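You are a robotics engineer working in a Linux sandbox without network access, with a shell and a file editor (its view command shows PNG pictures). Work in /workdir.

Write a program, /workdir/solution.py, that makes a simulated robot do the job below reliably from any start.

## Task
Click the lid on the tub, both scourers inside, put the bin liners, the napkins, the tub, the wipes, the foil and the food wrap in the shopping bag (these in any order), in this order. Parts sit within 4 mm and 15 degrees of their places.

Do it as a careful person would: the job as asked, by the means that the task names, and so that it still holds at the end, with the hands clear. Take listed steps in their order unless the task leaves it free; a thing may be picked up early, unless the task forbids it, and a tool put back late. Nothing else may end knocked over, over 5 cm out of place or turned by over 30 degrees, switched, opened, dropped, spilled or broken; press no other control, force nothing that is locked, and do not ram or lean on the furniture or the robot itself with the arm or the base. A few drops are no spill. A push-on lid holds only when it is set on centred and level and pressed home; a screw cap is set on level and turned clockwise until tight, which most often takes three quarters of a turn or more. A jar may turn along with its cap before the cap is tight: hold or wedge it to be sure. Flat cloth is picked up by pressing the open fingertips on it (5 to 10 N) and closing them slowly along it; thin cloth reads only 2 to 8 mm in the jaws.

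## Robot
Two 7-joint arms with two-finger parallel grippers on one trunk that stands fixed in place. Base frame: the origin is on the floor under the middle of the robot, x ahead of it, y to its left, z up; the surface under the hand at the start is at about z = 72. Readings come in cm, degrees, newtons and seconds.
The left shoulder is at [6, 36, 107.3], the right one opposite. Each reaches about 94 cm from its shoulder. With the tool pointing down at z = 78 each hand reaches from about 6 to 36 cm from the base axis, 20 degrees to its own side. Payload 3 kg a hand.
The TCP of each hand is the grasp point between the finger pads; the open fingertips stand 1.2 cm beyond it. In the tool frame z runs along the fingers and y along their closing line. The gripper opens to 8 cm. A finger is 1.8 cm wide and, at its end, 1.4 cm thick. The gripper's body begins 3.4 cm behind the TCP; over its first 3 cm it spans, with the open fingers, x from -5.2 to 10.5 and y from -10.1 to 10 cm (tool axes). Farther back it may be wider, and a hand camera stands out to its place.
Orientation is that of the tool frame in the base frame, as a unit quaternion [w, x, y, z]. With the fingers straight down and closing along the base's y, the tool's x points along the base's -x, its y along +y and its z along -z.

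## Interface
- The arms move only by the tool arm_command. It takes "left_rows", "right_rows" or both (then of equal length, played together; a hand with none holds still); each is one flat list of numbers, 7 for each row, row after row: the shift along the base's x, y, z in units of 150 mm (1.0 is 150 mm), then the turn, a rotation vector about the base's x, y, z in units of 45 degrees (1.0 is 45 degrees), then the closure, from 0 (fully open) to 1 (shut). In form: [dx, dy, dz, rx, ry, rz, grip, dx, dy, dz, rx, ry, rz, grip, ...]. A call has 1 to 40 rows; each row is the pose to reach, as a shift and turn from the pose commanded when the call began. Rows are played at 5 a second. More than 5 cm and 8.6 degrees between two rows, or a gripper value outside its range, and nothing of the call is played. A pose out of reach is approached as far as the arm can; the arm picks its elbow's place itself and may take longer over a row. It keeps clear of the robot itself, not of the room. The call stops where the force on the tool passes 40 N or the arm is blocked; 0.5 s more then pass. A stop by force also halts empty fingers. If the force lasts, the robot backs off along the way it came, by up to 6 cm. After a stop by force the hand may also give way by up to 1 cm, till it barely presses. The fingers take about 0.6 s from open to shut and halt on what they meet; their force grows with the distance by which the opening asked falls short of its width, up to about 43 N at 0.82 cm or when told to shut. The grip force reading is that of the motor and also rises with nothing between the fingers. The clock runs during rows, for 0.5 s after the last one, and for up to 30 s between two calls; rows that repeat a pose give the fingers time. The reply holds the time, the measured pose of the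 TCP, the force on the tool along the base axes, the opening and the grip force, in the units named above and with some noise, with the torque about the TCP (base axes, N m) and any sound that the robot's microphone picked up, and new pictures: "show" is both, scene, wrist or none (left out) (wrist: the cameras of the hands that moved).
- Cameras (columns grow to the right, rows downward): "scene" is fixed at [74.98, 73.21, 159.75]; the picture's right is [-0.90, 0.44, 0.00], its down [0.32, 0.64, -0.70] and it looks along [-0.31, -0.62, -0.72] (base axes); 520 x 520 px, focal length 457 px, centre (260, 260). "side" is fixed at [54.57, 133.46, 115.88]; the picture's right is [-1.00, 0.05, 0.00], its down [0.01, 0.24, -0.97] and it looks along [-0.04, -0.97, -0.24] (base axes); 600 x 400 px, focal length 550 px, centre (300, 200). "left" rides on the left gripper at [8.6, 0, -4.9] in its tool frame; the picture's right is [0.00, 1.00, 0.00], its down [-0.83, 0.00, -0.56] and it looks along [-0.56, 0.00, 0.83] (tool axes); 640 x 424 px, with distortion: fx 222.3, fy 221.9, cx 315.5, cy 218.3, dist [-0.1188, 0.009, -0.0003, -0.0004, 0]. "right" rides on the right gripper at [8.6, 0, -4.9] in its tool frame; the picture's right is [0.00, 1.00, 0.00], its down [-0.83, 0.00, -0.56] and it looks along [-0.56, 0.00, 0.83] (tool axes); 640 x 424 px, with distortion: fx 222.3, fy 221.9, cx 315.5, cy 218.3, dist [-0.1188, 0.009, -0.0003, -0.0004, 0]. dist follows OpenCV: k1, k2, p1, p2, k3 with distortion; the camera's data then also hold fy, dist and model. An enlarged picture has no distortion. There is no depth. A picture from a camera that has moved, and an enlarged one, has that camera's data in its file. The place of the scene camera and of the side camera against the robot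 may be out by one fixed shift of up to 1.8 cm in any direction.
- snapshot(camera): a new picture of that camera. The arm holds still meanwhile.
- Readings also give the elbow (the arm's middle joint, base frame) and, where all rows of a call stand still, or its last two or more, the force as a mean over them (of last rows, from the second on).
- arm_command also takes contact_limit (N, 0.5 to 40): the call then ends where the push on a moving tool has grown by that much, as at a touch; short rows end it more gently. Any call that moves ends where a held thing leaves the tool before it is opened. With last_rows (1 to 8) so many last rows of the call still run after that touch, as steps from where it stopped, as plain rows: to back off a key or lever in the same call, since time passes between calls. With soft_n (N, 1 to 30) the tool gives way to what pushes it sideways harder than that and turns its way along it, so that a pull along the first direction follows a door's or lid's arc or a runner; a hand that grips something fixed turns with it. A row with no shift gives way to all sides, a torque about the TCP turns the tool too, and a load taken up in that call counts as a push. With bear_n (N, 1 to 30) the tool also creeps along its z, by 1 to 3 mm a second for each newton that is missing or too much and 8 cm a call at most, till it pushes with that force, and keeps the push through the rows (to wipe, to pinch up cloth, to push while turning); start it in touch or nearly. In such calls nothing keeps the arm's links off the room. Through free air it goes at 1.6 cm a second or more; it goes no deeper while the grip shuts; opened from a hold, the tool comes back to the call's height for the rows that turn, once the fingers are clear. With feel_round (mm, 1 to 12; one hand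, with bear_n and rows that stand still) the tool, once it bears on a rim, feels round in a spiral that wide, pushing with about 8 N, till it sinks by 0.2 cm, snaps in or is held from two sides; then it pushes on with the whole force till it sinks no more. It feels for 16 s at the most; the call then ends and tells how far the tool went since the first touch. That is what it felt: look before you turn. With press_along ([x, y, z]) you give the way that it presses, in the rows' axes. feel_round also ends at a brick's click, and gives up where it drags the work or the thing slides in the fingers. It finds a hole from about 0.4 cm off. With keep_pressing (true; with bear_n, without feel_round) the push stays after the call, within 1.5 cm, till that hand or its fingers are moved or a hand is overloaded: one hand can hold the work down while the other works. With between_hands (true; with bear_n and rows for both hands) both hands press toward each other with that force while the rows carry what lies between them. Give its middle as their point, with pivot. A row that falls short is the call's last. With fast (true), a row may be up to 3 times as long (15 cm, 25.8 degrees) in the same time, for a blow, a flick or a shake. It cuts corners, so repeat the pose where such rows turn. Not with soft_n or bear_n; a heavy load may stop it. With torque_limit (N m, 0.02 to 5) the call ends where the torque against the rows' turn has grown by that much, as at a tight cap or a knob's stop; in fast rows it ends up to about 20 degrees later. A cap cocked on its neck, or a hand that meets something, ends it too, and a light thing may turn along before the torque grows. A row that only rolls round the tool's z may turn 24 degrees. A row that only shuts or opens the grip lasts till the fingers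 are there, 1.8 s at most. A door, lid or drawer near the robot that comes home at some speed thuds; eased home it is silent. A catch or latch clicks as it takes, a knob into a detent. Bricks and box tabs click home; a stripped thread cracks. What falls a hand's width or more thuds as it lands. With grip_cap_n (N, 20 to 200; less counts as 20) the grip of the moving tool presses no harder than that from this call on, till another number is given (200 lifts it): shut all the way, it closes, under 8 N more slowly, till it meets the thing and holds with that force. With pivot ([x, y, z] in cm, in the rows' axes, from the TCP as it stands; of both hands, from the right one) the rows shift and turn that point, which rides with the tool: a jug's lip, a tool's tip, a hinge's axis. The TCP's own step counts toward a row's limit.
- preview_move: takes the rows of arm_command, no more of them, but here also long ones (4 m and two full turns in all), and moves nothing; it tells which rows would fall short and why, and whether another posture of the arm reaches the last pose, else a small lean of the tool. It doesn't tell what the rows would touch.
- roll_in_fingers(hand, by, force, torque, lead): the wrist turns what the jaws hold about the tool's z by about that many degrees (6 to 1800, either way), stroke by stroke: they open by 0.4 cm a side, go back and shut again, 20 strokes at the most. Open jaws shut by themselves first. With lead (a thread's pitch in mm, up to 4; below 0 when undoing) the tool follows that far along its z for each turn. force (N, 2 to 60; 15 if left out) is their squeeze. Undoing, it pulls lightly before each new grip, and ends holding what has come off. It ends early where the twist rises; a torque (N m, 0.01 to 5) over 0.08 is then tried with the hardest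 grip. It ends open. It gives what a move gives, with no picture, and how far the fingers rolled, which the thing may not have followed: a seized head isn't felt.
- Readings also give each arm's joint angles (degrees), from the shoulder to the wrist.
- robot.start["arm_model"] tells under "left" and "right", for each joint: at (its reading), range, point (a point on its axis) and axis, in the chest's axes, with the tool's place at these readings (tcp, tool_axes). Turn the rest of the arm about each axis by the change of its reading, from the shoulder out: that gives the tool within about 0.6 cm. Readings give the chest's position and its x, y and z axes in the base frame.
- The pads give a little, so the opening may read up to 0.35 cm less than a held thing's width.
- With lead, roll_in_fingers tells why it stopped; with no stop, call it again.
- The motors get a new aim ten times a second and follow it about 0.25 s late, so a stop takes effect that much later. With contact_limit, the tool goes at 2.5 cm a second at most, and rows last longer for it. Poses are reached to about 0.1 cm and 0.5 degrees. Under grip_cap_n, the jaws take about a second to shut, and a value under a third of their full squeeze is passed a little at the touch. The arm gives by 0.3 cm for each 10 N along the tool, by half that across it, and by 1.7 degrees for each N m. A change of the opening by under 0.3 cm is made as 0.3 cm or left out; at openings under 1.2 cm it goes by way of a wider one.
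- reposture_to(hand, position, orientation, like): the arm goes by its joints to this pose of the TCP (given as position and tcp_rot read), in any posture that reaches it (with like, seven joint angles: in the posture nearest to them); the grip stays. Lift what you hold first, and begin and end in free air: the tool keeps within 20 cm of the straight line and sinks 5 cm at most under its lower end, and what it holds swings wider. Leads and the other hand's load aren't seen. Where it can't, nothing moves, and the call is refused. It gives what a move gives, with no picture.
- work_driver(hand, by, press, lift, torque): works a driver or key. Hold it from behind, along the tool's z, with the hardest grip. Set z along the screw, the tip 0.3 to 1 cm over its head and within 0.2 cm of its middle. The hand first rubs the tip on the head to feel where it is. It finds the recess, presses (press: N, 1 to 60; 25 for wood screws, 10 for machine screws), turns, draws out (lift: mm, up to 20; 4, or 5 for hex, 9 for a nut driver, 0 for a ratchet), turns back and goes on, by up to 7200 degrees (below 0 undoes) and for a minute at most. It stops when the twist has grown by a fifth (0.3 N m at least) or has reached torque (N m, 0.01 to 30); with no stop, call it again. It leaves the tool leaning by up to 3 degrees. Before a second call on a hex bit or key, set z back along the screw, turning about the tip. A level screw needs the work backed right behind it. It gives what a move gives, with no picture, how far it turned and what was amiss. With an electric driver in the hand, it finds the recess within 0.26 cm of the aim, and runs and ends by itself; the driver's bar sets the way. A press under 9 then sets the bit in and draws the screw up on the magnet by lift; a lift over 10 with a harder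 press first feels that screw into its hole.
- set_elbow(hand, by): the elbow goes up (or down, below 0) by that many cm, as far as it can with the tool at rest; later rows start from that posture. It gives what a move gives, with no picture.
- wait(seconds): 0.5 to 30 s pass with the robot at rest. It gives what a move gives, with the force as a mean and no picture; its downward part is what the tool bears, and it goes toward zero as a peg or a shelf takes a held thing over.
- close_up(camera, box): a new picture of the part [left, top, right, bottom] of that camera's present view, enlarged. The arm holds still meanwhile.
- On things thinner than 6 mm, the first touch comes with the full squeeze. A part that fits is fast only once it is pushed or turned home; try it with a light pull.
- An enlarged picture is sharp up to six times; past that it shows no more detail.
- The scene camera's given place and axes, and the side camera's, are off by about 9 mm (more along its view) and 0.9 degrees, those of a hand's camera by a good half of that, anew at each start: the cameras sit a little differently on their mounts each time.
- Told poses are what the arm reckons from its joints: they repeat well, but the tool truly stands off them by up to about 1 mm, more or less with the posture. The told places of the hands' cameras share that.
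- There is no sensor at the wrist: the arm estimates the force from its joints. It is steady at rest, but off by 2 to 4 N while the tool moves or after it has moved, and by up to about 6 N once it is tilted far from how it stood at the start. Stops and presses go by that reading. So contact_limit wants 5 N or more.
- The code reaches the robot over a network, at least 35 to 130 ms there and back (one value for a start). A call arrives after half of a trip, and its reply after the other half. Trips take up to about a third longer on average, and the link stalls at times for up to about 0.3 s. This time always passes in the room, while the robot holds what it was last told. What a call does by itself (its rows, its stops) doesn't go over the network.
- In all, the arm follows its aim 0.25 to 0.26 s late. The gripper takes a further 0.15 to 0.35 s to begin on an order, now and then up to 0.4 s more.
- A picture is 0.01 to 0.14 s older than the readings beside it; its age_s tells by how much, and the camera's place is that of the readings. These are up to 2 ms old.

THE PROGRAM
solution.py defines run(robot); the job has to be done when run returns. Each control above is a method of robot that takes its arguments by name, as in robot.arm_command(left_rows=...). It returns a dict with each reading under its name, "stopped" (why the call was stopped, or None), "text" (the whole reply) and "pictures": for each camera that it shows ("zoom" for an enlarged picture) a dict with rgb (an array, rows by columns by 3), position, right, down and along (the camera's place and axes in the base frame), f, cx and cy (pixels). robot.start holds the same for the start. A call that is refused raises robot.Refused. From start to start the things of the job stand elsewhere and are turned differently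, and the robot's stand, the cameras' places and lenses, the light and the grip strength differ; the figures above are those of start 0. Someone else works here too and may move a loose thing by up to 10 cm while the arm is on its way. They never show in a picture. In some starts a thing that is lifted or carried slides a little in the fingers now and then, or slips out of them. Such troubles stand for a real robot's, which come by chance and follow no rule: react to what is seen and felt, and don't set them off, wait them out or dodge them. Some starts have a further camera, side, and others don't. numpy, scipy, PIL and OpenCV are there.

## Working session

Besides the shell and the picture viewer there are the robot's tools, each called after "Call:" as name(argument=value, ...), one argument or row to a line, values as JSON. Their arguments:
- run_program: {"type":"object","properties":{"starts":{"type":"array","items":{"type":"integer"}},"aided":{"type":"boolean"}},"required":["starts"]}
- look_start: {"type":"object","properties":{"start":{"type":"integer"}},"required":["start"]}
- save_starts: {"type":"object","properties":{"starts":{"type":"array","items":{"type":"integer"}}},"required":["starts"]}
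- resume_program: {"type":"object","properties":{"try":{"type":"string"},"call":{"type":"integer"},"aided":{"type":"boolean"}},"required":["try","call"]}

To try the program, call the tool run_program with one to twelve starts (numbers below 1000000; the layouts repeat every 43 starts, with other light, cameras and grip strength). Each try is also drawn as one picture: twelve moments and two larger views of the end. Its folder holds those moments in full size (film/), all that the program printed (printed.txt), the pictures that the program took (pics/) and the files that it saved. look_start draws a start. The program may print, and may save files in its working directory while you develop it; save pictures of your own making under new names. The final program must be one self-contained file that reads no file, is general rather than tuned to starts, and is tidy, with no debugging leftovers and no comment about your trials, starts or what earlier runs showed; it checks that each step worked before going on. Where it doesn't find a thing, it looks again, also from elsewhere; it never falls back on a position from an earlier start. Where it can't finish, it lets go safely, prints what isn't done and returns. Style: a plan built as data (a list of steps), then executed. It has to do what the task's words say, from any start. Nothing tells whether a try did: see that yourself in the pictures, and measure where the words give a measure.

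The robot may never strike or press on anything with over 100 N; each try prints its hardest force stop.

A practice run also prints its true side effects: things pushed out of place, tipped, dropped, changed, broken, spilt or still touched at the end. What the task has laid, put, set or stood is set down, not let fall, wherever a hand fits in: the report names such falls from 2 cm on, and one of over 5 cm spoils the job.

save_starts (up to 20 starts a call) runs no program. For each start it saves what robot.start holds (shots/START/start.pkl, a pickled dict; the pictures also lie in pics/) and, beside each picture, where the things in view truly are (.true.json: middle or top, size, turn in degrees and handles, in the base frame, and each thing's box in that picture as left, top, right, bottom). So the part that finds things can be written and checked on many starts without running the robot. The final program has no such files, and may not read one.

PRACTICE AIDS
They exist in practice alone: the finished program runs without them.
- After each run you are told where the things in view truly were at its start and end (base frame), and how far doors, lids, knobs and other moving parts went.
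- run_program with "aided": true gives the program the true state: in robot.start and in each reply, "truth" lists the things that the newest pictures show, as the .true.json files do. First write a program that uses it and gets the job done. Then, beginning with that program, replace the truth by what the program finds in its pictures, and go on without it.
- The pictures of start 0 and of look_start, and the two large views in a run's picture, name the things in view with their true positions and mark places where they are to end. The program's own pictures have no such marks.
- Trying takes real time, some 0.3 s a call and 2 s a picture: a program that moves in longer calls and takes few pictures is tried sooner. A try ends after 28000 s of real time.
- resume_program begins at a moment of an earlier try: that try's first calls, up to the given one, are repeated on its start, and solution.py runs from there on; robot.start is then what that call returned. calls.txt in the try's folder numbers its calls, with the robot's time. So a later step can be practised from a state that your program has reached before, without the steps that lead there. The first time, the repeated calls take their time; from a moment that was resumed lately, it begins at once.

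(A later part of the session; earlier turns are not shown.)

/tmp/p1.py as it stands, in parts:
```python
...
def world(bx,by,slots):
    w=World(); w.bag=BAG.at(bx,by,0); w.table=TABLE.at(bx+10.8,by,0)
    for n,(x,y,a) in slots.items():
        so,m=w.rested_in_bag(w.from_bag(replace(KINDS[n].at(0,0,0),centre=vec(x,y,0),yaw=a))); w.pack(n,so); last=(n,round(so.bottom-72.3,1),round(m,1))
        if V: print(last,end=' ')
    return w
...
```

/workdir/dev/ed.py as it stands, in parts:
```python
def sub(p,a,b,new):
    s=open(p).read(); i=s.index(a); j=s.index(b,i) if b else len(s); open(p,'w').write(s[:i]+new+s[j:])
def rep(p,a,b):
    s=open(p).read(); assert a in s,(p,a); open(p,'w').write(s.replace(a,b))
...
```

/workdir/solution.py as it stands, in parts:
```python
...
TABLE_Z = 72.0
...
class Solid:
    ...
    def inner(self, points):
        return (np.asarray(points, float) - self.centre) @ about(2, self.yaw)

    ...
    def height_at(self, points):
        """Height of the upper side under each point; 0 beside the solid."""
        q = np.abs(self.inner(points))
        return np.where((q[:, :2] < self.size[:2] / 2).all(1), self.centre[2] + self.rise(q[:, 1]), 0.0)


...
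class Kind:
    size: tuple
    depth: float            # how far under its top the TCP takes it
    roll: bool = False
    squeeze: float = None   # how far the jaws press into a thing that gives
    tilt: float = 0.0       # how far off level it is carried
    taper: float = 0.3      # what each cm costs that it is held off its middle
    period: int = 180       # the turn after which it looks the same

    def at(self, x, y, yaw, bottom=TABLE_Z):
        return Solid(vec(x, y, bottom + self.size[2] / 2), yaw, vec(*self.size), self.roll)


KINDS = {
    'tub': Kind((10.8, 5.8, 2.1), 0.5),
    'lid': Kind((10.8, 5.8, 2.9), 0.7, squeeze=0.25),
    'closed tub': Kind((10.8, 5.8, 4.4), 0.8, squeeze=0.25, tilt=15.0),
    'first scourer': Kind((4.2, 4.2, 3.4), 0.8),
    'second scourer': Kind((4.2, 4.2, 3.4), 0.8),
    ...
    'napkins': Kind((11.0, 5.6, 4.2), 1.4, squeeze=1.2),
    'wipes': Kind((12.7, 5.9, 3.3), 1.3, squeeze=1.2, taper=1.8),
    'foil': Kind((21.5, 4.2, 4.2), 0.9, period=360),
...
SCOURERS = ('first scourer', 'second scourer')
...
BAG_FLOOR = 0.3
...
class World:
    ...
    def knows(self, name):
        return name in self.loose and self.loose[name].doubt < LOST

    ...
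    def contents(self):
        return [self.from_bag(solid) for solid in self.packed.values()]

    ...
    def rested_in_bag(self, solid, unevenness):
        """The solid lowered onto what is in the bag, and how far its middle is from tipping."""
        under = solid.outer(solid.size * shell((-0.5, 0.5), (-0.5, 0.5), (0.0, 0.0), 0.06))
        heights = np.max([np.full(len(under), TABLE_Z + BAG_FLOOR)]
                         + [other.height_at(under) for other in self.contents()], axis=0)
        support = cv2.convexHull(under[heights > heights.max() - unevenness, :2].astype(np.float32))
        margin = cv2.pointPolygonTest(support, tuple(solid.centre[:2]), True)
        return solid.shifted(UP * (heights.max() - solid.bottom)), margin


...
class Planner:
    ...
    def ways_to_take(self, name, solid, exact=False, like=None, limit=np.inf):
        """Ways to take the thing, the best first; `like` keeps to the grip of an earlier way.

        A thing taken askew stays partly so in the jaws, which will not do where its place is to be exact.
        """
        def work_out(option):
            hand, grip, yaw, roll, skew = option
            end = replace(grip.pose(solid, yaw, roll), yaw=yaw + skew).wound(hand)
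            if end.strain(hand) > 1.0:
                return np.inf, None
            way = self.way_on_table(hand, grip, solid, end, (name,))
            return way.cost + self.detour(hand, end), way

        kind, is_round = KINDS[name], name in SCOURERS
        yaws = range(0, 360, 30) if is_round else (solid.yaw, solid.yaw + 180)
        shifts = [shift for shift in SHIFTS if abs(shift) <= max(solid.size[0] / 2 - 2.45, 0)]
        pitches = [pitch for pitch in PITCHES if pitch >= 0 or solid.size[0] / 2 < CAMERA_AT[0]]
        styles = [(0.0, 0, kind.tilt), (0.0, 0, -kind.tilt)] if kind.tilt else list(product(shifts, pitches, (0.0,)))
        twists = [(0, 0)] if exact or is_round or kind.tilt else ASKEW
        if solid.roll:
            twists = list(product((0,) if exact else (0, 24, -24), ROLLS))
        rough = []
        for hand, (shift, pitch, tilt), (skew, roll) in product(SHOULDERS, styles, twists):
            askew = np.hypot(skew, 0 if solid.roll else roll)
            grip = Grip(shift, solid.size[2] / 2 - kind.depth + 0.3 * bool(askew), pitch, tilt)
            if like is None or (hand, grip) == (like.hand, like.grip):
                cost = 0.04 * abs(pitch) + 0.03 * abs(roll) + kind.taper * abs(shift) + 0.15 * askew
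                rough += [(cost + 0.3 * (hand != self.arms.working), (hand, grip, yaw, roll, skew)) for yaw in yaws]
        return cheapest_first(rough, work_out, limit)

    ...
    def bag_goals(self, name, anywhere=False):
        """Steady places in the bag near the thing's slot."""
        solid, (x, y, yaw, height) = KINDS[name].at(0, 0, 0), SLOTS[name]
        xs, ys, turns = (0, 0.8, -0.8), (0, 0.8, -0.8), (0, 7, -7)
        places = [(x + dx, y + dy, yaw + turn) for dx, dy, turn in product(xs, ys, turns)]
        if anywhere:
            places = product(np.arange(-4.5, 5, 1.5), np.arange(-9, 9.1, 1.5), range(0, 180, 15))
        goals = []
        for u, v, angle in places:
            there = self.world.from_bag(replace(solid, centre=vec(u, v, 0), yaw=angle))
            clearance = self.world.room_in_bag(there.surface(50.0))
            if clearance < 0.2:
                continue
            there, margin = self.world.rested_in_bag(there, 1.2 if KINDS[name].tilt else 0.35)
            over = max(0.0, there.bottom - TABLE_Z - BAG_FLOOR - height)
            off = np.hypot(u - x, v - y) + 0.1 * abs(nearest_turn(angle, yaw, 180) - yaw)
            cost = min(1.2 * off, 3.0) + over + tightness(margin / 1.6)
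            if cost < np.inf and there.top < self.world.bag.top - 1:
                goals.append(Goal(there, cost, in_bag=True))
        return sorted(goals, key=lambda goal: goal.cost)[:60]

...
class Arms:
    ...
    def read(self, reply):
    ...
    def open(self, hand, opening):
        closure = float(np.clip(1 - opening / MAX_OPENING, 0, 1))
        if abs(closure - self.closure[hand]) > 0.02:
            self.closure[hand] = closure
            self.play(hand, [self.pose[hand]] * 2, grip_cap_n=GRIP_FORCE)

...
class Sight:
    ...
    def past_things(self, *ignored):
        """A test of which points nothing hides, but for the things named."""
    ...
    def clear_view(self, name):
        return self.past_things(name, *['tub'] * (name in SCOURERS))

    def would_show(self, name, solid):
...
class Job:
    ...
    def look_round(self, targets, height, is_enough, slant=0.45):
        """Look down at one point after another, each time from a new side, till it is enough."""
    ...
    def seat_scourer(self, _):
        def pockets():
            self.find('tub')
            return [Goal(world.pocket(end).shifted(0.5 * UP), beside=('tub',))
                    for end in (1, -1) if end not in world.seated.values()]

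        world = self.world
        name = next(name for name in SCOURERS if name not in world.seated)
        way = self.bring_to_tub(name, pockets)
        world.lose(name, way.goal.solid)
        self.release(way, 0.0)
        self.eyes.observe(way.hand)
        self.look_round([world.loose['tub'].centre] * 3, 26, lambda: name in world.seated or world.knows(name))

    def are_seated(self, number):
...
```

```bash
cd /workdir; cat src/d_arms.py; cat dev/ed.py; cat dev/build.sh; cat /tmp/mc1.txt | cut -c1-150 | tail -50
```

```text
# --------------------------------------------------------------------------- moving

GRIP_FORCE = 20
TOUCH_FORCE = 8
HOLDING_FORCE = 1.2
FIRM_FORCE = 2.2
PARKED = {'left': Pose(vec(32, 48, 134), 0.0), 'right': Pose(vec(32, -48, 134), 0.0)}
READY = {'left': Pose(vec(50, 25, 118), 0.0), 'right': Pose(vec(50, -25, 118), 0.0)}
EASY_JOINTS = [0, 0, 0, 110, 0, 75, 0]


class Arms:
    """Turns poses into rows and keeps the latest readings."""

    def __init__(self, robot):
        self.robot = robot
        self.closure = dict.fromkeys(SHOULDERS, 0.0)
        self.working = None     # the hand in use
        self.way = None         # the way that it has come down
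        self.pose = {}
        self.sounds = []
        self.read(robot.start)

    def read(self, reply):
        self.reply = reply
        for line in reply['text'].splitlines():
            if line.startswith('heard'):
                self.sounds += re.findall('snap|pop', line)
        for hand in SHOULDERS:
            w, x, y, z = reply[hand + '_tcp_rot']
            turn = Rotation.from_quat([x, y, z, w]) * Rotation.from_matrix(FINGERS_DOWN.T)
            yaw, roll, pitch = turn.as_euler('ZXY', degrees=True)
            self.pose[hand] = Pose(vec(*reply[hand + '_position']), yaw, pitch, roll).wound(hand)

    def width(self, hand):
        return self.reply[hand + '_grip_width']

    def holds(self, hand):
        return self.reply[hand + '_finger_force'] > HOLDING_FORCE and self.width(hand) > 3.0

    def is_wound(self, hand):
        return abs(self.reply[hand + '_joint angles'][2]) > 60

    def rows(self, hand, poses):
        start = self.pose[hand]
        rows, last = [], np.zeros(3)
        for pose in poses:
            turn = Rotation.from_matrix(pose.axes @ start.axes.T).as_rotvec(degrees=True)
            if np.linalg.norm(turn - last) > 180:
                turn -= 360 * unit(turn)
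            rows += [*(pose.at - start.at) / 15, *turn / 45, self.closure[hand]]
            last = turn
        return {hand + '_rows': [float(value) for value in rows]}

    def can_follow(self, hand, poses):
        """Whether that arm can go through the poses, if need be with the other parked or itself unwound."""
        path, last = [], self.pose[hand]
        for pose in poses:
            path += between(last, pose, np.inf, 70.0)
            last = pose
        try:
            verdict = self.robot.preview_move(**self.rows(hand, path))['text']
        except self.robot.Refused:
            return False
        if 'other arm' in verdict and hand != self.working:
            self.use(hand)
            return self.can_follow(hand, poses)
        if 'another posture' in verdict and self.is_wound(hand) and not self.holds(hand):
            self.unwind(hand)
            return self.can_follow(hand, poses)
        return 'fall short' not in verdict

    def play(self, hand, poses, **options):
        """Play one row for each pose; returns why the arm stopped early, or None."""
        while poses:
            reach = [abs(pose.yaw - self.pose[hand].yaw) < 150 for pose in poses[:40]] + [False]
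            batch = max(1, reach.index(False))
            self.read(self.robot.arm_command(**self.rows(hand, poses[:batch]), **options))
            stopped = self.reply['stopped']
            if stopped and 'left the tool' in stopped and self.holds(hand):
                batch = 1 + np.argmin([sum(pose.away_from(self.pose[hand])) for pose in poses[:batch]])
                poses.insert(batch, poses[batch - 1])
            elif stopped:
                return stopped
            poses = poses[batch:]
        return None

    def move(self, hand, *poses, step=4.5, **options):
        """Go through the poses, easing into each; returns why the arm stopped early, or None."""
        path, last = [], self.pose[hand]
        for pose in poses:
            distance, turn = last.away_from(pose)
            needed = max(distance / step, turn / 7.0)
            if distance < 0.03 and turn < 0.2:
                continue
            for rows in count(1):
                pace = np.minimum(1.0, 0.5 * np.minimum(np.arange(rows) + 1, rows - np.arange(rows)))
                if pace.sum() >= needed:
                    break
            path += [last.towards(pose, t) for t in pace.cumsum() / pace.sum()]
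            last = pose
        return self.play(hand, path, **options)

    def go(self, hand, *poses, step=4.5):
        """Move through free air."""
        stopped = self.move(hand, *poses, step=step)
        if stopped:
            raise Setback(f'the {hand} hand stopped: {stopped}')

    def feel(self, hand, pose, step=0.35, force=TOUCH_FORCE):
        """Move slowly till the pose or a touch; returns how far short of the pose the hand is."""
        self.move(hand, pose, step=step, contact_limit=force)
        return self.pose[hand].away_from(pose)[0]

    def open(self, hand, opening):
        closure = float(np.clip(1 - opening / MAX_OPENING, 0, 1))
        if abs(closure - self.closure[hand]) > 0.02:
            self.closure[hand] = closure
            self.play(hand, [self.pose[hand]] * 2, grip_cap_n=GRIP_FORCE)

    def shut(self, hand):
        self.closure[hand] = 1.0
        self.play(hand, [self.pose[hand]] * 4, grip_cap_n=GRIP_FORCE)
        return self.width(hand)

    def clasp(self, hand, kind):
        """Close on a thing, only so far on one that gives; returns whether it is held."""
        if kind.squeeze is None:
            return abs(self.shut(hand) - kind.size[1] + 0.2) < 0.8
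        self.open(hand, min(self.width(hand), kind.size[1] + 0.5))
        for further in (0.0, 0.4, 0.8):
            self.open(hand, kind.size[1] - kind.squeeze - further)
            if self.reply[hand + '_finger_force'] > FIRM_FORCE:
                break
        return self.holds(hand)

    def leave(self):
        """Bring the working hand back up to the travel height, the way it came down."""
        hand = self.working
        if hand and self.pose[hand].at[2] < TRAVEL_Z - 1:
            pose = self.pose[hand]
            ahead = self.way.poses[-2::-1] if self.way else [pose.level_with(TRAVEL_Z)]
            self.go(hand, *[p for p in ahead if p.at[2] > pose.at[2] + 0.2], step=3.5)
        self.way = None

    def use(self, hand):
        """Make way for that hand by parking the other."""
        if hand != self.working:
            self.leave()
            other = 'left' if hand == 'right' else 'right'
            self.go(other, PARKED[other])
            self.working = hand

    def travel(self, hand, pose):
        self.use(hand)
        self.leave()
        self.go(hand, pose)

    def unwind(self, hand):
        """Take the twist out of the upper arm, high in free air."""
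        self.travel(hand, READY[hand])
        self.read(self.robot.reposture_to(hand=hand, position=self.reply[hand + '_position'],
                                          orientation=self.reply[hand + '_tcp_rot'], like=EASY_JOINTS))
        if self.is_wound(hand):
            raise Setback(f'the {hand} arm does not unwind')
def sub(p,a,b,new):
    s=open(p).read(); i=s.index(a); j=s.index(b,i) if b else len(s); open(p,'w').write(s[:i]+new+s[j:])
def rep(p,a,b):
    s=open(p).read(); assert a in s,(p,a); open(p,'w').write(s.replace(a,b))
G,W,P,A,E,J=['/workdir/src/'+n+'.py' for n in('a_geometry','b_world','c_planner','d_arms','e_eyes','f_job')]
#!/bin/bash
# build.sh aided|trace|final
cd /workdir
case $1 in
 aided) cat src/[a-d]_*.py dev/aided_eyes.py src/f_*.py dev/trace.py > ${2:-solution.py};;
 trace) cat src/[a-f]_*.py dev/trace.py > ${2:-solution.py};;
 final) cat src/[a-f]_*.py > ${2:-solution.py};;
esac
133 | cpu 19 | end 352.0 | shoves | 0 | spots | 1 | ok
134 | cpu 34 | end 334.6 | shoves | 0 | spots | 1 | ok
135 | cpu 102 | end 351.8 | shoves | 0 | spots | 1 | ok
136 | cpu 33 | end 345.6 | shoves | 0 | spots | 1 | ok
137 | cpu 33 | end 333.4 | shoves | 0 | spots | 1 | ok
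138 | cpu 23 | end 331.6 | shoves | 0 | spots | 0 | ok
139 | cpu 28 | end 354.0 | shoves | 0 | spots | 1 | ok
140 | cpu 14 | end 327.4 | shoves | 0 | spots | 0 | ok
141 | cpu 34 | end 334.6 | shoves | 0 | spots | 1 | ok
142 | cpu 23 | end 356.4 | shoves | 0 | spots | 1 | ok
143 | cpu 15 | end 326.2 | shoves | 0 | spots | 0 | ok
144 | cpu 11 | end 324.4 | shoves | 0 | spots | 0 | ok
145 | cpu 20 | end 345.6 | shoves | 0 | spots | 1 | ok
146 | cpu 32 | end 371.2 | shoves | 1 | spots | 2 | ok
147 | cpu 20 | end 315.2 | shoves | 0 | spots | 0 | ok
148 | cpu 63 | end 357.8 | shoves | 0 | spots | 2 | ok
149 | cpu 32 | end 342.8 | shoves | 0 | spots | 1 | ok
150 | cpu 35 | end 367.0 | shoves | 0 | spots | 2 | ok
151 | cpu 11 | end 329.6 | shoves | 0 | spots | 0 | ok
152 | cpu 17 | end 325.6 | shoves | 0 | spots | 0 | ok
153 | cpu 17 | end 319.4 | shoves | 0 | spots | 0 | ok
154 | cpu 23 | end 357.6 | shoves | 1 | spots | 1 | ok
155 | cpu 17 | end 314.4 | shoves | 0 | spots | 0 | ok
156 | cpu 14 | end 322.2 | shoves | 0 | spots | 0 | ok
157 | cpu 17 | end 325.6 | shoves | 0 | spots | 0 | ok
158 | cpu 28 | end 352.8 | shoves | 0 | spots | 1 | ok
159 | cpu 38 | end 379.2 | shoves | 2 | spots | 2 | ok
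160 | cpu 22 | end 334.6 | shoves | 0 | spots | 1 | ok
161 | cpu 9 | end 314.4 | shoves | 0 | spots | 0 | ok
162 | cpu 23 | end 342.0 | shoves | 0 | spots | 1 | ok
163 | cpu 11 | end 318.8 | shoves | 0 | spots | 0 | ok
164 | cpu 40 | end 8.0 | shoves | 5 | spots | 5 | Not done: seat the first scourer; seat the second scourer; set the lid on the tub; click the lid hom
165 | cpu 61 | end 357.4 | shoves | 1 | spots | 2 | ok
166 | cpu 23 | end 337.0 | shoves | 0 | spots | 1 | ok
167 | cpu 9 | end 322.4 | shoves | 0 | spots | 0 | ok
168 | cpu 14 | end 320.4 | shoves | 0 | spots | 0 | ok
169 | cpu 15 | end 319.0 | shoves | 0 | spots | 0 | ok
170 | cpu 11 | end 312.4 | shoves | 0 | spots | 0 | ok
171 | cpu 12 | end 310.6 | shoves | 0 | spots | 0 | ok
172 | cpu 12 | end 308.0 | shoves | 0 | spots | 0 | ok
173 | cpu 10 | end 324.0 | shoves | 0 | spots | 0 | ok
174 | cpu 37 | end 333.8 | shoves | 0 | spots | 1 | ok
175 | cpu 25 | end 349.2 | shoves | 0 | spots | 1 | ok
176 | cpu 28 | end 336.0 | shoves | 0 | spots | 1 | ok
177 | cpu 41 | end 363.8 | shoves | 0 | spots | 1 | ok
178 | cpu 12 | end 307.0 | shoves | 0 | spots | 0 | ok
179 | cpu 25 | end 348.6 | shoves | 0 | spots | 1 | ok
180 | cpu 15 | end 308.0 | shoves | 0 | spots | 0 | ok
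```

```bash
cd /workdir; cat dev/mc.py; cat dev/lg.sh; cat dev/trace.py
```

```text
# kinematic Monte Carlo of the planner on random layouts: mc.py first last
import sys,os,pickle,importlib.util,numpy as np,time,io,contextlib
sys.path.insert(0,'/workdir/dev')
from scipy.spatial.transform import Rotation as Rot
out=f'/tmp/mc_sol_{os.getpid()}.py'; os.system(f'/workdir/dev/build.sh trace {out}')
sp=importlib.util.spec_from_file_location('ms',out); M=importlib.util.module_from_spec(sp); sys.modules['ms']=M; sp.loader.exec_module(M); os.remove(out)
from dataclasses import replace
START=pickle.load(open('/workdir/shots/0/start.pkl','rb'))
BAGS=[(52.4,-4),(42.4,-14),(62.4,6),(47.4,-9),(62.4,6),(47.4,-19),(52.4,-4),(47.4,-9),(47.4,1),(62.4,6),(42.4,36),(42.4,-14),(62.4,-4),(52.4,-4),(52.4,-4),(62.4,-4),(47.5,-29),(42.4,-44),(47.4,1),(57.4,1),(42.4,-4),(47.4,1),(42.4,-4),(47.4,-9),(52.4,-4),(47.4,1),(62.4,-14),(47.5,-29),(47.4,1),(52.4,6)]
def layout(seed):
    g=np.random.default_rng(seed); w=M.World(); b=np.array(BAGS[g.integers(30)])
    w.bag=replace(M.BAG.at(b[0]-.6,b[1],0.),doubt=.3); w.table=M.TABLE.at(b[0]+10.05,b[1],0.)
    L=((-16,33),(10,50),None)
    reg={'foil':((-12,-4),(-43,-25),0),'food wrap':((-5,6),(-45,-27),90),'wipes':((5,32),(-50,-28),None),'napkins':((8,33),(-32,-10),None),'tub':L,'lid':L,'bin liners':L,'first scourer':L,'second scourer':L}
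    for n,(xs,ys,yw) in reg.items():
        for i in range(9999):
            yaw=g.uniform(-180,180) if yw is None or i>500 else 90+g.normal(0,7)+180*g.integers(2)
            s=replace(M.KINDS[n].at(b[0]+g.uniform(*xs),b[1]+g.uniform(*ys),yaw),doubt=.2)
            if w.on_table(s,1.0) and M.gap(s.surface(1.),w.others())>1.8 and M.gap(s.surface(1.),[w.bag])>(1.8 if seed<100 else 1.1) and min(np.linalg.norm((s.centre-x)[:2]) for x in M.SHOULDERS.values())<86: break
        else: return layout(seed+100000)
        w.loose[n]=s
    return w
class Eyes:
    def __init__(s,robot,world,arms): s.w,s.arms,s.robot=world,arms,robot; vars(world).update(vars(robot._r.world)); s.folded=False; s.n=0
    def observe(s,hand,load=None,picture=None):
        w=s.w
        for n,x in list(w.loose.items()):
            if n in M.SCOURERS and 'tub' in w.loose:
                e=[e for e in (1,-1) if np.linalg.norm((w.pocket(e).centre-x.centre)[:2])<.5]
                if e: w.seated[n]=e[0]; del w.loose[n]; continue
            w.loose[n]=replace(x,doubt=.2)
        for n,x in list(w.packed.items()): w.packed[n]=replace(x,doubt=.2)
        w.bag=replace(w.bag,doubt=.3)
        if w.drooping is None: w.drooping=[] if s.robot._r.folded else [1]
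        return s.arms.pose[hand].at
M.Eyes=Eyes
ha=M.Planner.handle_arc
def ha2(s,wall):
    r=ha(s,wall); s.arms.robot._r.folded=bool(r); return r
M.Planner.handle_arc=ha2
class R:
    class Refused(Exception): pass
    def __init__(s,world):
        s.start=START; s.world=world; s.folded=False; s.r={k:v for k,v in s.start.items() if k not in('pictures','truth')}; s.r['text']=''
    def preview_move(s,**k): return dict(text='ok')
    def arm_command(s,**k):
        h='left' if 'left_rows' in k else 'right'; rows=np.reshape(k[h+'_rows'],(-1,7)); assert len(rows)<=40
        pp=np.vstack([[0]*3,rows[:,:3]*15]); assert np.linalg.norm(np.diff(pp,axis=0),axis=1).max()<5
        rr=Rot.from_rotvec(np.vstack([[0]*3,rows[:,3:6]*45]),degrees=True); assert np.degrees((rr[1:]*rr[:-1].inv()).magnitude()).max()<8.6
        r=dict(s.r); r[h+'_position']=list((np.array(r[h+'_position'])+pp[-1]).round(2)); w,x,y,z=r[h+'_tcp_rot']
        x,y,z,w=(rr[-1]*Rot.from_quat([x,y,z,w])).as_quat(); r[h+'_tcp_rot']=[w,x,y,z]; r['time']=round(r['time']+.2*len(rows)+.6,1)
        j=s.spy.job; r['text']='heard: snap' if k.get('contact_limit',0)>20 else ''; r['stopped']=None
        t=j.load.solid if j.load else min(j.world.loose.values(),key=lambda t:t.distance(r[h+'_position']),default=None)
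        want=8*(1-rows[-1,6]); on=t is not None and (j.load or t.distance(r[h+'_position'])<.1) and want<t.size[1]
        r[h+'_grip_width']=t.size[1]-.1 if on else want; r[h+'_finger_force']=5*bool(on)
        r[h+'_position']=[float(v) for v in r[h+'_position']]; s.r=r; return r
def run(w,tag):
    os.makedirs(f'/tmp/mc/{tag}',exist_ok=True); os.chdir(f'/tmp/mc/{tag}')
    r=R(w); I=M._Spy.__init__; desc=f'bag {w.bag.centre[:2].round()} '+' '.join(f'{n[:4]}({x.centre[0]-w.bag.centre[0]:.0f},{x.centre[1]-w.bag.centre[1]:.0f},{x.yaw%180:.0f})' for n,x in w.loose.items())
    def init(s,rb,I=I): I(s,rb); rb.spy=s
    M._Spy.__init__=init; t=time.time(); b=io.StringIO()
    with contextlib.redirect_stdout(b): M.run(r)
    M._Spy.__init__=I; L=b.getvalue().splitlines(); log=open('log.txt').read()
    print(tag,f'cpu {time.time()-t:.0f}',L[-1],'shoves',log.count(' shove '),'spots',log.count('free_spots'),*(sorted(set(L[:-1])) + [desc] if L[:-1]!=['Done.'] else ['ok']),sep=' | ',flush=True)
if __name__=='__main__':
    for n in (range(int(sys.argv[1]),int(sys.argv[2])) if len(sys.argv)==3 else map(int,sys.argv[2:])): run(layout(n),n)
#!/bin/bash
# lg.sh run_start [from-call] [to-call]: the log without plain moves
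awk -v a=${2:-0} -v b=${3:-99999} '{n=substr($1,2)+0} n>=a && n<=b' /workdir/runs/${1/_/_start}/log.txt | if [ -z "$ALL" ]; then awk '!($3=="l"||$3=="r") || /stopped|heard/'; else cat; fi | cut -c1-${W:-230}


# ---- development only: log of calls, pictures and beliefs
import pickle as _pickle, time as _time
class _Spy:
    def __init__(s, robot):
        s._r = robot; s.start = robot.start; s.Refused = robot.Refused; s.n = 0; s.shots = []; s.log = open('log.txt', 'w'); s.t = 0; s.job = None
    def __getattr__(s, name):
        f = getattr(s._r, name)
        def call(**k):
            s.n += 1
            try: r = f(**k)
            except s.Refused as e:
                s.say('REFUSED', name, e); raise
            s.t = r.get('time', s.t)
            if name == 'arm_command':
                h = 'left' if 'left_rows' in k else 'right'
                extra = [x[:160] for x in r['text'].split('\n') if not x.startswith(('left_', 'right_', 'time', 'chest', 'truth', 'stops so', 'left joints', 'right joints')) and 'joints allow' not in x]
                s.say(h[0], len(k[h + '_rows']) // 7, r[h + '_position'], 'F', r[h + '_contact_force'], 'w', r[h + '_grip_width'], 'ff', r[h + '_finger_force'], 'q', [round(x) for x in r[h + '_joint angles']], {a: b for a, b in k.items() if 'rows' not in a and 'cap' not in a} or '', *extra)
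            elif name == 'reposture_to':
                s.say('REPOSTURE', k['hand'], r[k['hand'] + '_joint angles'], r['stopped'])
            elif name == 'preview_move':
                if 'fall short' in r['text']: s.say('preview', r['text'][:300].replace('\n', ' | '))
            elif name in ('snapshot', 'close_up'):
                j = s.job; h = k['camera']
                s.shots.append(dict(n=s.n, t=s.t, hand=h, truth=r.get('truth'), step=s.step, pose=dict(vars(j.arms.pose[h])), width=j.arms.width(h),
                    load=j.load and (j.load.name, dict(vars(j.load.grip))), seated=dict(j.world.seated), packed={n: dict(vars(j.world.from_bag(x))) for n, x in j.world.packed.items()},
                    loose={n: dict(vars(x)) for n, x in j.world.loose.items()}, bag=j.world.bag and dict(vars(j.world.bag)), cam={a: b for a, b in list(r['pictures'].values())[0].items() if a != 'rgb'}))
            return r
        return call
    def say(s, *a):
        print(f'#{s.n} t={s.t}', *a, file=s.log, flush=True)
_run, _attempt, _print, _observe = run, Job.attempt, print, Eyes.observe
def _attempt2(self, action, *arguments):
    spy = self.arms.robot; spy.job = self; spy.step = action.__name__ + ' ' + str(list(arguments)); spy.say('=====', spy.step)
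    return _attempt(self, action, *arguments)
Job.attempt = _attempt2
def _observe2(self, hand, load=None, picture=None):
    w = self.world; state = lambda: {**w.loose, **{'@' + n: x for n, x in w.packed.items()}, 'bag': w.bag, 'table': w.table}
    before = state(); dr = w.drooping; g = load and load.grip; t = _time.process_time(); r = _observe(self, hand, load, picture); spy = self.robot; out = []
    truth = (spy.shots[-1]['truth'] if not picture else None) or []
    for n, x in state().items():
        if x is before.get(n) or (x and before.get(n) and np.linalg.norm(x.centre - before[n].centre) < .05 and x.doubt == before[n].doubt): continue
        if n[0] == '@': x = w.from_bag(x)
        key = {'lid': 'tub lid', 'closed tub': 'tub', 'first scourer': 'steel scourer', 'second scourer': 'steel scourer', 'bag': 'shopping bag'}.get(n.strip('@'), n.strip('@'))
        e = min([np.linalg.norm((x.centre - q['centre'] + ([.7, 0, 0] if n == 'bag' else 0))[:2]) for q in truth if q['name'] == key], default=None)
        out.append(f"{n[:8]} " + ('LOST' if x.doubt == LOST else f"({x.centre[0]:.1f},{x.centre[1]:.1f},{x.yaw:.0f}) d{x.doubt:.2f}" + ('' if e is None else f" e{e:.2f}" + '!!' * bool(e > .5 + x.doubt))))
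    spy.say(f'seen {_time.process_time() - t:.1f}s', '; '.join(out), dict(w.seated) if not w.covered and w.seated else '', f'droop {w.drooping}' if w.drooping != dr else '', f'GRIP {g.along} -> {load.grip.along:.2f}' if load and load.grip is not g else '')
    if not picture:
        spy.shots[-1].update(mount=np.median(self.mountings[hand] or [np.zeros(4)], axis=0), table=w.table and dict(vars(w.table)), covered=w.covered); _pickle.dump(spy.shots, open('shots.pkl', 'wb'))
    return r
Eyes.observe = _observe2
def _wrap(cls, name, fmt):
    f = getattr(cls, name)
    def g(self, *a, **k):
        t = _time.process_time(); r = f(self, *a, **k); self.arms.robot.say(name, f'{_time.process_time() - t:.1f}s', fmt(a, r)); return r
    setattr(cls, name, g)
def _p(p): return f'{p.at.round(1)} y{p.yaw:.0f} p{p.pitch:.0f} r{p.roll:.0f}'
def _w(w): return w and f'{w.hand} c{w.cost:.1f} {_p(w.end)} o{w.opening:.1f} {w.grip and round(w.grip.along, 2)} step{(w.hover.at - w.end.at)[:2].round(1)}'
_wrap(Planner, 'transfer', lambda a, r: f'{a[0]} {_w(r)}')
_wrap(Planner, 'placement', lambda a, r: f'{a[0]} {_w(r)}')
_wrap(Planner, 'shove', lambda a, r: f'{a[0]} {r and _w(r[0])} {r and r[1].round(1)}')
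_wrap(Planner, 'free_spots', lambda a, r: f'{a[0]} {a[2]} {len(r)}')
_wrap(Planner, 'handle_arc', lambda a, r: r and f'{r[0]} {_p(r[1][1])} {_p(r[1][-2])}')
_wrap(Planner, 'viewpoint', lambda a, r: r and f'{r[0]} {_p(r[1])}')
def run(robot):
    global print
    spy = _Spy(robot)
    def print(*a, **k):
        _print(*a, **k)
        if not k: spy.say('PRINT', *a)
    _run(spy)
    _print('end', spy.t)
```

```bash
cd /workdir; dev/lg.sh 053_50 | grep -n -i -B6 -A10 setback | cut -c1-220 | head -90
```

```text
78-#199 t=289.7 preview right hand would fall short: row 7, 8, 9, 10 (row 7: the arm would meet the other arm; short by 10.0 cm and 14.0 degrees; another posture of the arm reaches the last pose)
79-#201 t=294.4 transfer 0.2s foil right c1.4 [ 36.3 -39.   75.3] y87 p0 r0 o6.8 0.0 step[0. 0.]
80-#204 t=299.7 seen 0.4s wipes (57.1,-50.1,158) d0.31 e0.34; napkins (72.1,-26.7,105) d0.38 e0.39; foil (36.5,-39.0,87) d0.24 e0.07   
81-#206 t=299.7 transfer 0.0s foil right c0.6 [ 36.5 -39.   75.3] y87 p0 r0 o6.8 0.0 step[0. 0.]
82-#208 t=302.5 seen 0.7s foil (36.5,-38.9,87) d0.16 e0.05   
83-#210 t=302.5 transfer 0.0s foil right c0.6 [ 36.5 -38.9  75.3] y87 p0 r0 o6.8 0.0 step[0. 0.]
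84:#216 t=314.9 PRINT Setback: the foil slipped out
85-#216 t=314.9 ===== recover []
86-#220 t=320.4 seen 0.7s wipes (57.2,-50.1,159) d0.31 e0.24; napkins (72.3,-26.6,105) d0.38 e0.29; foil (36.6,-39.0,87) d0.24 e0.19   
87-#220 t=320.4 ===== fold_handle_out []
88-#221 t=320.4 viewpoint 0.0s right [ 46.6  -7.2 112.1] y90 p0 r0
89-#223 t=324.3 seen 0.7s @food wr (47.5,-16.3,39) d0.24 e0.31; @bin lin (44.1,-1.1,43) d0.23 e0.39; bag (47.0,-9.1,-0) d0.30 e0.96!!  droop [] 
90-#223 t=324.3 ===== put_in_bag ['foil']
91-#225 t=324.3 transfer 0.1s foil right c0.9 [ 36.6 -39.   75.3] y87 p0 r0 o6.8 0.0 step[0. 0.]
92-#227 t=328.1 seen 0.4s wipes (57.3,-50.2,158) d0.31 e0.20; napkins (72.3,-26.6,105) d0.38 e0.25; foil (36.6,-38.9,87) d0.24 e0.17   
93-#229 t=328.1 transfer 0.0s foil right c0.8 [ 36.6 -38.9  75.3] y87 p0 r0 o6.8 0.0 step[0. 0.]
94-#231 t=330.9 seen 0.7s foil (36.5,-38.8,87) d0.16 e0.02   
--
105-#261 t=371.2 seen 0.4s wipes (57.2,-50.1,159) d0.24 e0.28; napkins (72.3,-26.7,104) d0.38 e0.33   
106-#263 t=371.2 transfer 0.0s wipes right c1.0 [ 57.2 -50.1  74. ] y-21 p0 r0 o8.0 0.0 step[0. 0.]
107-#265 t=374.0 seen 0.7s wipes (57.3,-50.0,159) d0.16 e0.10   
108-#267 t=374.0 transfer 0.0s wipes right c1.0 [ 57.3 -50.   74. ] y-21 p0 r0 o8.0 0.0 step[0. 0.]
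109-#275 t=386.8 placement 0.0s wipes right c0.9 [ 47.6 -13.9  78.5] y-10 p0 r0 o6.6 0.0 step[-0.1  0.7]
110-#276 t=388.9 r 6 [57.17, -50.12, 98.08] F [-1.5, 0.7, 1.3] w 4.68 ff 0.0 q [25, 5, -40, 128, 4, 48, 3]  stopped in row 6 (right hand): the held thing left the tool; the commanded pose is now the measured one
111:#276 t=388.9 PRINT Setback: the right hand stopped: stopped in row 6 (right hand): the held thing left the tool; the commanded pose is now the measured one
112-#276 t=388.9 ===== recover []
113-#278 t=390.3 seen 0.3s wipes (51.8,-52.2,146) d0.23 e0.20   
114-#278 t=390.3 ===== fold_handle_out []
115-#279 t=390.3 viewpoint 0.0s right [ 48.4 -10.2 112.1] y-30 p0 r0
116-#281 t=393.8 seen 0.4s @bin lin (43.5,-1.1,43) d0.23 e0.39; @foil (46.4,-8.6,41) d0.24 e0.58; bag (46.4,-9.2,-0) d0.30 e0.42  droop [] 
117-#281 t=393.8 ===== put_in_bag ['wipes']
118-#283 t=393.8 transfer 0.1s wipes right c1.2 [ 51.8 -52.2  74. ] y-34 p0 r0 o8.0 0.0 step[0. 0.]
119-#285 t=397.6 seen 0.4s napkins (72.3,-26.8,104) d0.38 e0.43   
120-#287 t=397.6 transfer 0.0s wipes right c1.1 [ 51.8 -52.2  74. ] y-34 p0 r0 o8.0 0.0 step[0. 0.]
121-#289 t=400.4 seen 0.4s wipes (51.9,-52.2,146) d0.16 e0.12   
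```

```bash
cd /workdir; dev/lg.sh 053_44 | tail -32 | cut -c1-250; echo; dev/lg.sh 053_51 | sed -n 14,50p | cut -c1-250
```

```text
#279 t=363.2 seen 0.1s napkins (61.0,-35.3,2) d0.23 e0.24   
#281 t=363.2 transfer 0.1s napkins right c2.5 [ 61.  -35.3  74.8] y2 p0 r0 o8.0 0.0 step[0. 0.]
#283 t=365.4 seen 0.7s napkins (61.0,-35.1,2) d0.15 e0.10   
#285 t=365.4 transfer 0.0s napkins right c2.4 [ 61.  -35.1  74.8] y2 p0 r0 o8.0 0.0 step[0. 0.]
#293 t=377.9 placement 0.0s napkins right c2.2 [ 46.  -10.9  79.4] y7 p0 r0 o6.3 0.0 step[-1.2 -1. ]
#296 t=381.9 seen 0.1s @bin lin (39.3,-6.9,44) d0.22 e0.16   
#297 t=381.9 placement 0.0s napkins right c1.4 [ 46.  -10.9  79.6] y-0 p0 r0 o6.3 0.0 step[-1.2 -1. ]
#305 t=394.3 seen 0.1s @napkins (45.7,-11.0,-2) d0.23 e0.19   
#306 t=394.3 viewpoint 0.0s right [ 43.7 -14.3 112.1] y0 p0 r0
#308 t=396.2 seen 0.2s   droop [] 
#308 t=396.2 ===== put_in_bag ['closed tub']
#310 t=396.2 preview left hand would fall short: row 7, 8, 9, 10, 11 (row 7: the arm would meet the other arm; short by 6.7 cm and 21.0 degrees; no clear posture reaches the last pose from here; it does with the tool turned by [-1
#312 t=400.1 transfer 0.4s closed tub left c4.1 [36.  12.6 75.6] y-99 p0 r0 o8.0 0.0 step[0. 0.]
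#314 t=404.0 seen 0.4s    
#316 t=404.0 transfer 0.2s closed tub left c3.4 [36.  12.6 75.6] y-99 p0 r0 o8.0 0.0 step[0. 0.]
#318 t=406.9 seen 0.4s closed t (36.0,12.5,81) d0.16 e0.18   
#320 t=406.9 transfer 0.2s closed tub left c3.3 [36.  12.5 75.6] y-99 p0 r0 o8.0 0.0 step[0. 0.]
#328 t=418.8 placement 0.1s closed tub left c3.3 [ 39.1 -17.5  84.7] y-30 p15 r0 o6.5 0.36 step[0.9 0.9]
#331 t=424.0 seen 0.1s    
#332 t=424.0 placement 0.1s closed tub left c3.1 [ 39.1 -17.5  84.7] y-30 p15 r0 o6.5 0.36 step[0.9 0.9]
#340 t=434.7 seen 0.8s @bin lin (39.4,-6.8,44) d0.22 e0.23; @napkins (45.7,-11.0,-2) d0.23 e0.21   
#341 t=434.7 viewpoint 0.0s left [ 43.4 -15.2 112.1] y-30 p0 r0
#343 t=437.4 seen 0.9s   droop [] 
#344 t=437.4 viewpoint 0.0s left [ 43.4 -15.2 112.1] y-30 p0 r0
#346 t=439.2 seen 0.9s    
#347 t=439.2 viewpoint 0.0s left [ 46.7 -14.3 112.1] y-180 p0 r0
#350 t=446.1 seen 0.7s @napkins (45.6,-11.0,-2) d0.23 e0.26   
#351 t=446.1 viewpoint 0.0s left [ 47.7  -4.2 112.1] y-120 p0 r0
#353 t=449.5 seen 1.2s @napkins (45.6,-11.0,-2) d0.23 e0.21   
#353 t=449.5 PRINT Set down in the bag, but not to be made out there: the closed tub
#353 t=449.5 ===== withdraw []
#354 t=455.3 PRINT Done.

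#26 t=32.1 placement 0.0s first scourer left c0.3 [46.  28.5 75.5] y0 p15 r0 o6.8 0.0 step[0. 0.]
#28 t=34.1 seen 0.9s lid (49.8,41.0,91) d0.25 e0.15   
#29 t=34.1 placement 0.0s first scourer left c0.3 [46.1 28.5 75.5] y0 p15 r0 o6.8 0.0 step[0. 0.]
#36 t=43.8 seen 0.9s tub (43.6,28.5,1) d0.16 e0.05 {'first scourer': 1}  
#36 t=43.8 ===== seat_scourer [2]
#38 t=43.8 transfer 0.7s second scourer left c1.4 [61.  23.5 74.6] y-90 p0 r0 o6.8 0.0 step[0. 0.]
#42 t=52.2 seen 1.6s napkins (74.1,-14.1,49) d0.43 e0.28; second s (61.1,23.3,2) d0.24 e0.07 {'first scourer': 1}  
#44 t=52.2 transfer 0.3s second scourer left c1.5 [61.1 23.3 74.6] y-90 p0 r0 o6.8 0.0 step[0. 0.]
#46 t=56.0 seen 1.2s second s (61.1,23.4,1) d0.16 e0.17 {'first scourer': 1}  
#48 t=56.0 transfer 0.3s second scourer left c1.3 [61.1 23.4 74.6] y-90 p0 r0 o6.8 0.0 step[0. 0.]
#56 t=68.4 placement 0.1s second scourer left c1.3 [41.2 28.4 75.5] y-179 p0 r0 o6.8 0.0 step[5.7 5.7]
#58 t=71.9 seen 1.0s lid (50.0,41.1,92) d0.17 e0.14 {'first scourer': 1}  
#59 t=71.9 placement 0.1s second scourer left c1.1 [41.2 28.4 75.5] y-179 p0 r0 o6.8 0.0 step[5.7 5.7]
#66 t=82.3 seen 1.4s tub (43.6,28.5,1) d0.16 e0.02; second s (41.6,28.6,0) d0.39 e0.51 {'first scourer': 1}  
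#66 t=82.3 ===== seat_scourer [2]
#66 t=82.3 free_spots 4.4s tub ('left', 'right') 80
#68 t=82.3 transfer 10.1s tub left c8.1 [43.6 28.5 73.6] y-179 p-15 r0 o6.6 0.0 step[0. 0.]
#72 t=102.6 seen 1.0s second s (41.7,28.7,-0) d0.24 e0.62 {'first scourer': 1}  
#74 t=102.6 transfer 0.6s tub left c8.2 [43.6 28.5 73.6] y-179 p-15 r0 o6.6 0.0 step[0. 0.]
#76 t=106.1 seen 1.0s  {'first scourer': 1}  
#78 t=106.1 transfer 0.5s tub left c8.0 [43.7 28.5 73.6] y-179 p-15 r0 o6.7 0.0 step[0. 0.]
#86 t=118.1 placement 0.3s tub left c0.7 [40.  39.7 73.6] y-90 p-15 r0 o7.8 0.0 step[0. 0.]
#88 t=121.8 seen 1.2s  {'first scourer': 1}  
#89 t=121.8 placement 0.1s tub left c0.5 [40.  39.7 73.6] y-90 p-15 r0 o7.8 0.0 step[0. 0.]
#92 t=128.0 l 8 [39.96, 39.69, 73.63] F [-0.8, -1.6, -0.5] w 5.79 ff 19.0 q [-31, 24, 26, 156, 50, 6, -148] {'contact_limit': 8} stopped in row 8 (left hand): the force on the tool changed by as much as was asked; the commanded po
#96 t=131.7 seen 1.3s second s LOST; tub (39.9,39.7,90) d0.17 e0.16 {'first scourer': 1}  
#98 t=134.9 viewpoint 0.0s left [41.7 24.6 97.1] y-90 p0 r0
#100 t=136.5 seen 0.9s bin line (63.4,40.9,34) d0.41 e0.28 {'first scourer': 1, 'second scourer': -1}  
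#100 t=136.5 PRINT Setback: the second scourer is not to be seen on the table
#100 t=136.5 ===== recover []
#102 t=138.4 seen 1.0s bin line (63.4,41.0,35) d0.41 e0.35 {'first scourer': 1, 'second scourer': -1}  
#102 t=138.4 ===== set_lid_on []
#104 t=138.4 transfer 0.1s lid left c0.9 [50.  41.2 74.2] y-88 p-15 r0 o8.0 0.0 step[0. 0.]
#106 t=142.2 seen 0.1s bin line (63.4,41.1,35) d0.28 e0.43 {'first scourer': 1, 'second scourer': -1}  
#108 t=142.2 transfer 0.0s lid left c0.9 [50.  41.2 74.2] y-88 p-15 r0 o8.0 0.0 step[0. 0.]
#110 t=145.0 seen 1.9s  {'first scourer': 1, 'second scourer': -1}  
#112 t=145.0 transfer 0.0s lid left c0.7 [50.  41.2 74.2] y-88 p-15 r0 o8.0 0.0 step[0. 0.]
```

```bash
cd /workdir; cp -r src /tmp/src_053; cat > /tmp/e1.py <<'EOF'
exec(open('/workdir/dev/ed.py').read())
rep(W,"    taper: float = 0.3      # what each cm costs that it is held off its middle\n","    fins: float = 0.0       # the length of its flat ends, which neither bear nor give a hold\n")
rep(W,"squeeze=1.2, taper=1.8)","squeeze=1.2, fins=2.0)")
sub(W,"        heights = np.max([np.full(len(under)","        support = cv2","""        heights = np.full(len(under), TABLE_Z + BAG_FLOOR)
        for name, other in zip(self.packed, self.contents()):
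            on_fin = np.abs(other.inner(under)[:, 0]) > other.size[0] / 2 - KINDS[name].fins
            heights = np.maximum(heights, other.height_at(under) - 0.6 * other.size[2] * on_fin)
""")
rep(P,"                cost = 0.04 * abs(pitch) + 0.03 * abs(roll) + kind.taper * abs(shift) + 0.15 * askew\n",
"                cost = 0.04 * abs(pitch) + 0.03 * abs(roll) + (0.3 + 0.75 * kind.fins) * abs(shift) + 0.15 * askew\n")
rep(P,"1.2 if KINDS[name].tilt else 0.35","1.8 if KINDS[name].tilt else 0.35")
rep(E,"        return self.past_things(name, *['tub'] * (name in SCOURERS))\n","        return self.past_things('tub', *SCOURERS) if name in SCOURERS else self.past_things(name)\n")
rep(J,"""        self.look_round([world.loose['tub'].centre] * 3, 26, lambda: name in world.seated or world.knows(name))
""","""        self.look_round([way.goal.solid.centre] * 3, 26, lambda: name in world.seated or world.loose[name].doubt < 0.25)
""")
EOF
python3 /tmp/e1.py; dev/build.sh trace; python3 -c "import ast;ast.parse(open('solution.py').read())"; grep -v 'ok$' /tmp/mc1.txt | cut -c1-100; wc -l /tmp/mc1.txt; head -30 /tmp/mc/164/log.txt | cut -c1-200
```

```text
164 | cpu 40 | end 8.0 | shoves | 5 | spots | 5 | Not done: seat the first scourer; seat the second 
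52 /tmp/mc1.txt
#0 t=0 ===== seat_scourer [1]
#0 t=0 transfer 0.1s first scourer None
#0 t=0 free_spots 6.3s first scourer ['left', 'right'] 80
#0 t=0 transfer 0.1s first scourer None
#0 t=0 shove 0.7s first scourer None None
#0 t=0 transfer 0.1s first scourer None
#0 t=0 PRINT Setback: no hand can get at the first scourer
#0 t=0 ===== recover []
#0 t=0 ===== seat_scourer [1]
#1 t=0 viewpoint 0.0s right [57.1 -9.1 97.1] y0 p0 r0
#2 t=2.6 l 10 [32.0, 48.0, 134.0] F [0.0, 0.0, 0.0] w 8.0 ff 0 q [13, -19, 8, 125, 3, 74, 20]  
#3 t=4.4 r 6 [57.06, -9.12, 97.1] F [0.0, 0.0, 0.0] w 8.0 ff 0 q [16, -12, 8, 117, 2, 75, 23]  
#3 t=4.4 transfer 0.1s first scourer None
#3 t=4.4 free_spots 6.1s first scourer ['left', 'right'] 80
#3 t=4.4 transfer 0.1s first scourer None
#3 t=4.4 shove 0.7s first scourer None None
#3 t=4.4 transfer 0.1s first scourer None
#3 t=4.4 PRINT Setback: no hand can get at the first scourer
#3 t=4.4 ===== recover []
#3 t=4.4 ===== seat_scourer [1]
#3 t=4.4 transfer 0.1s first scourer None
#3 t=4.4 free_spots 6.2s first scourer ['left', 'right'] 80
#3 t=4.4 transfer 0.1s first scourer None
#3 t=4.4 shove 0.7s first scourer None None
#3 t=4.4 transfer 0.1s first scourer None
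#3 t=4.4 PRINT Setback: no hand can get at the first scourer
#3 t=4.4 ===== recover []
#3 t=4.4 ===== seat_scourer [1]
#3 t=4.4 transfer 0.1s first scourer None
#3 t=4.4 free_spots 6.3s first scourer ['left', 'right'] 80
```

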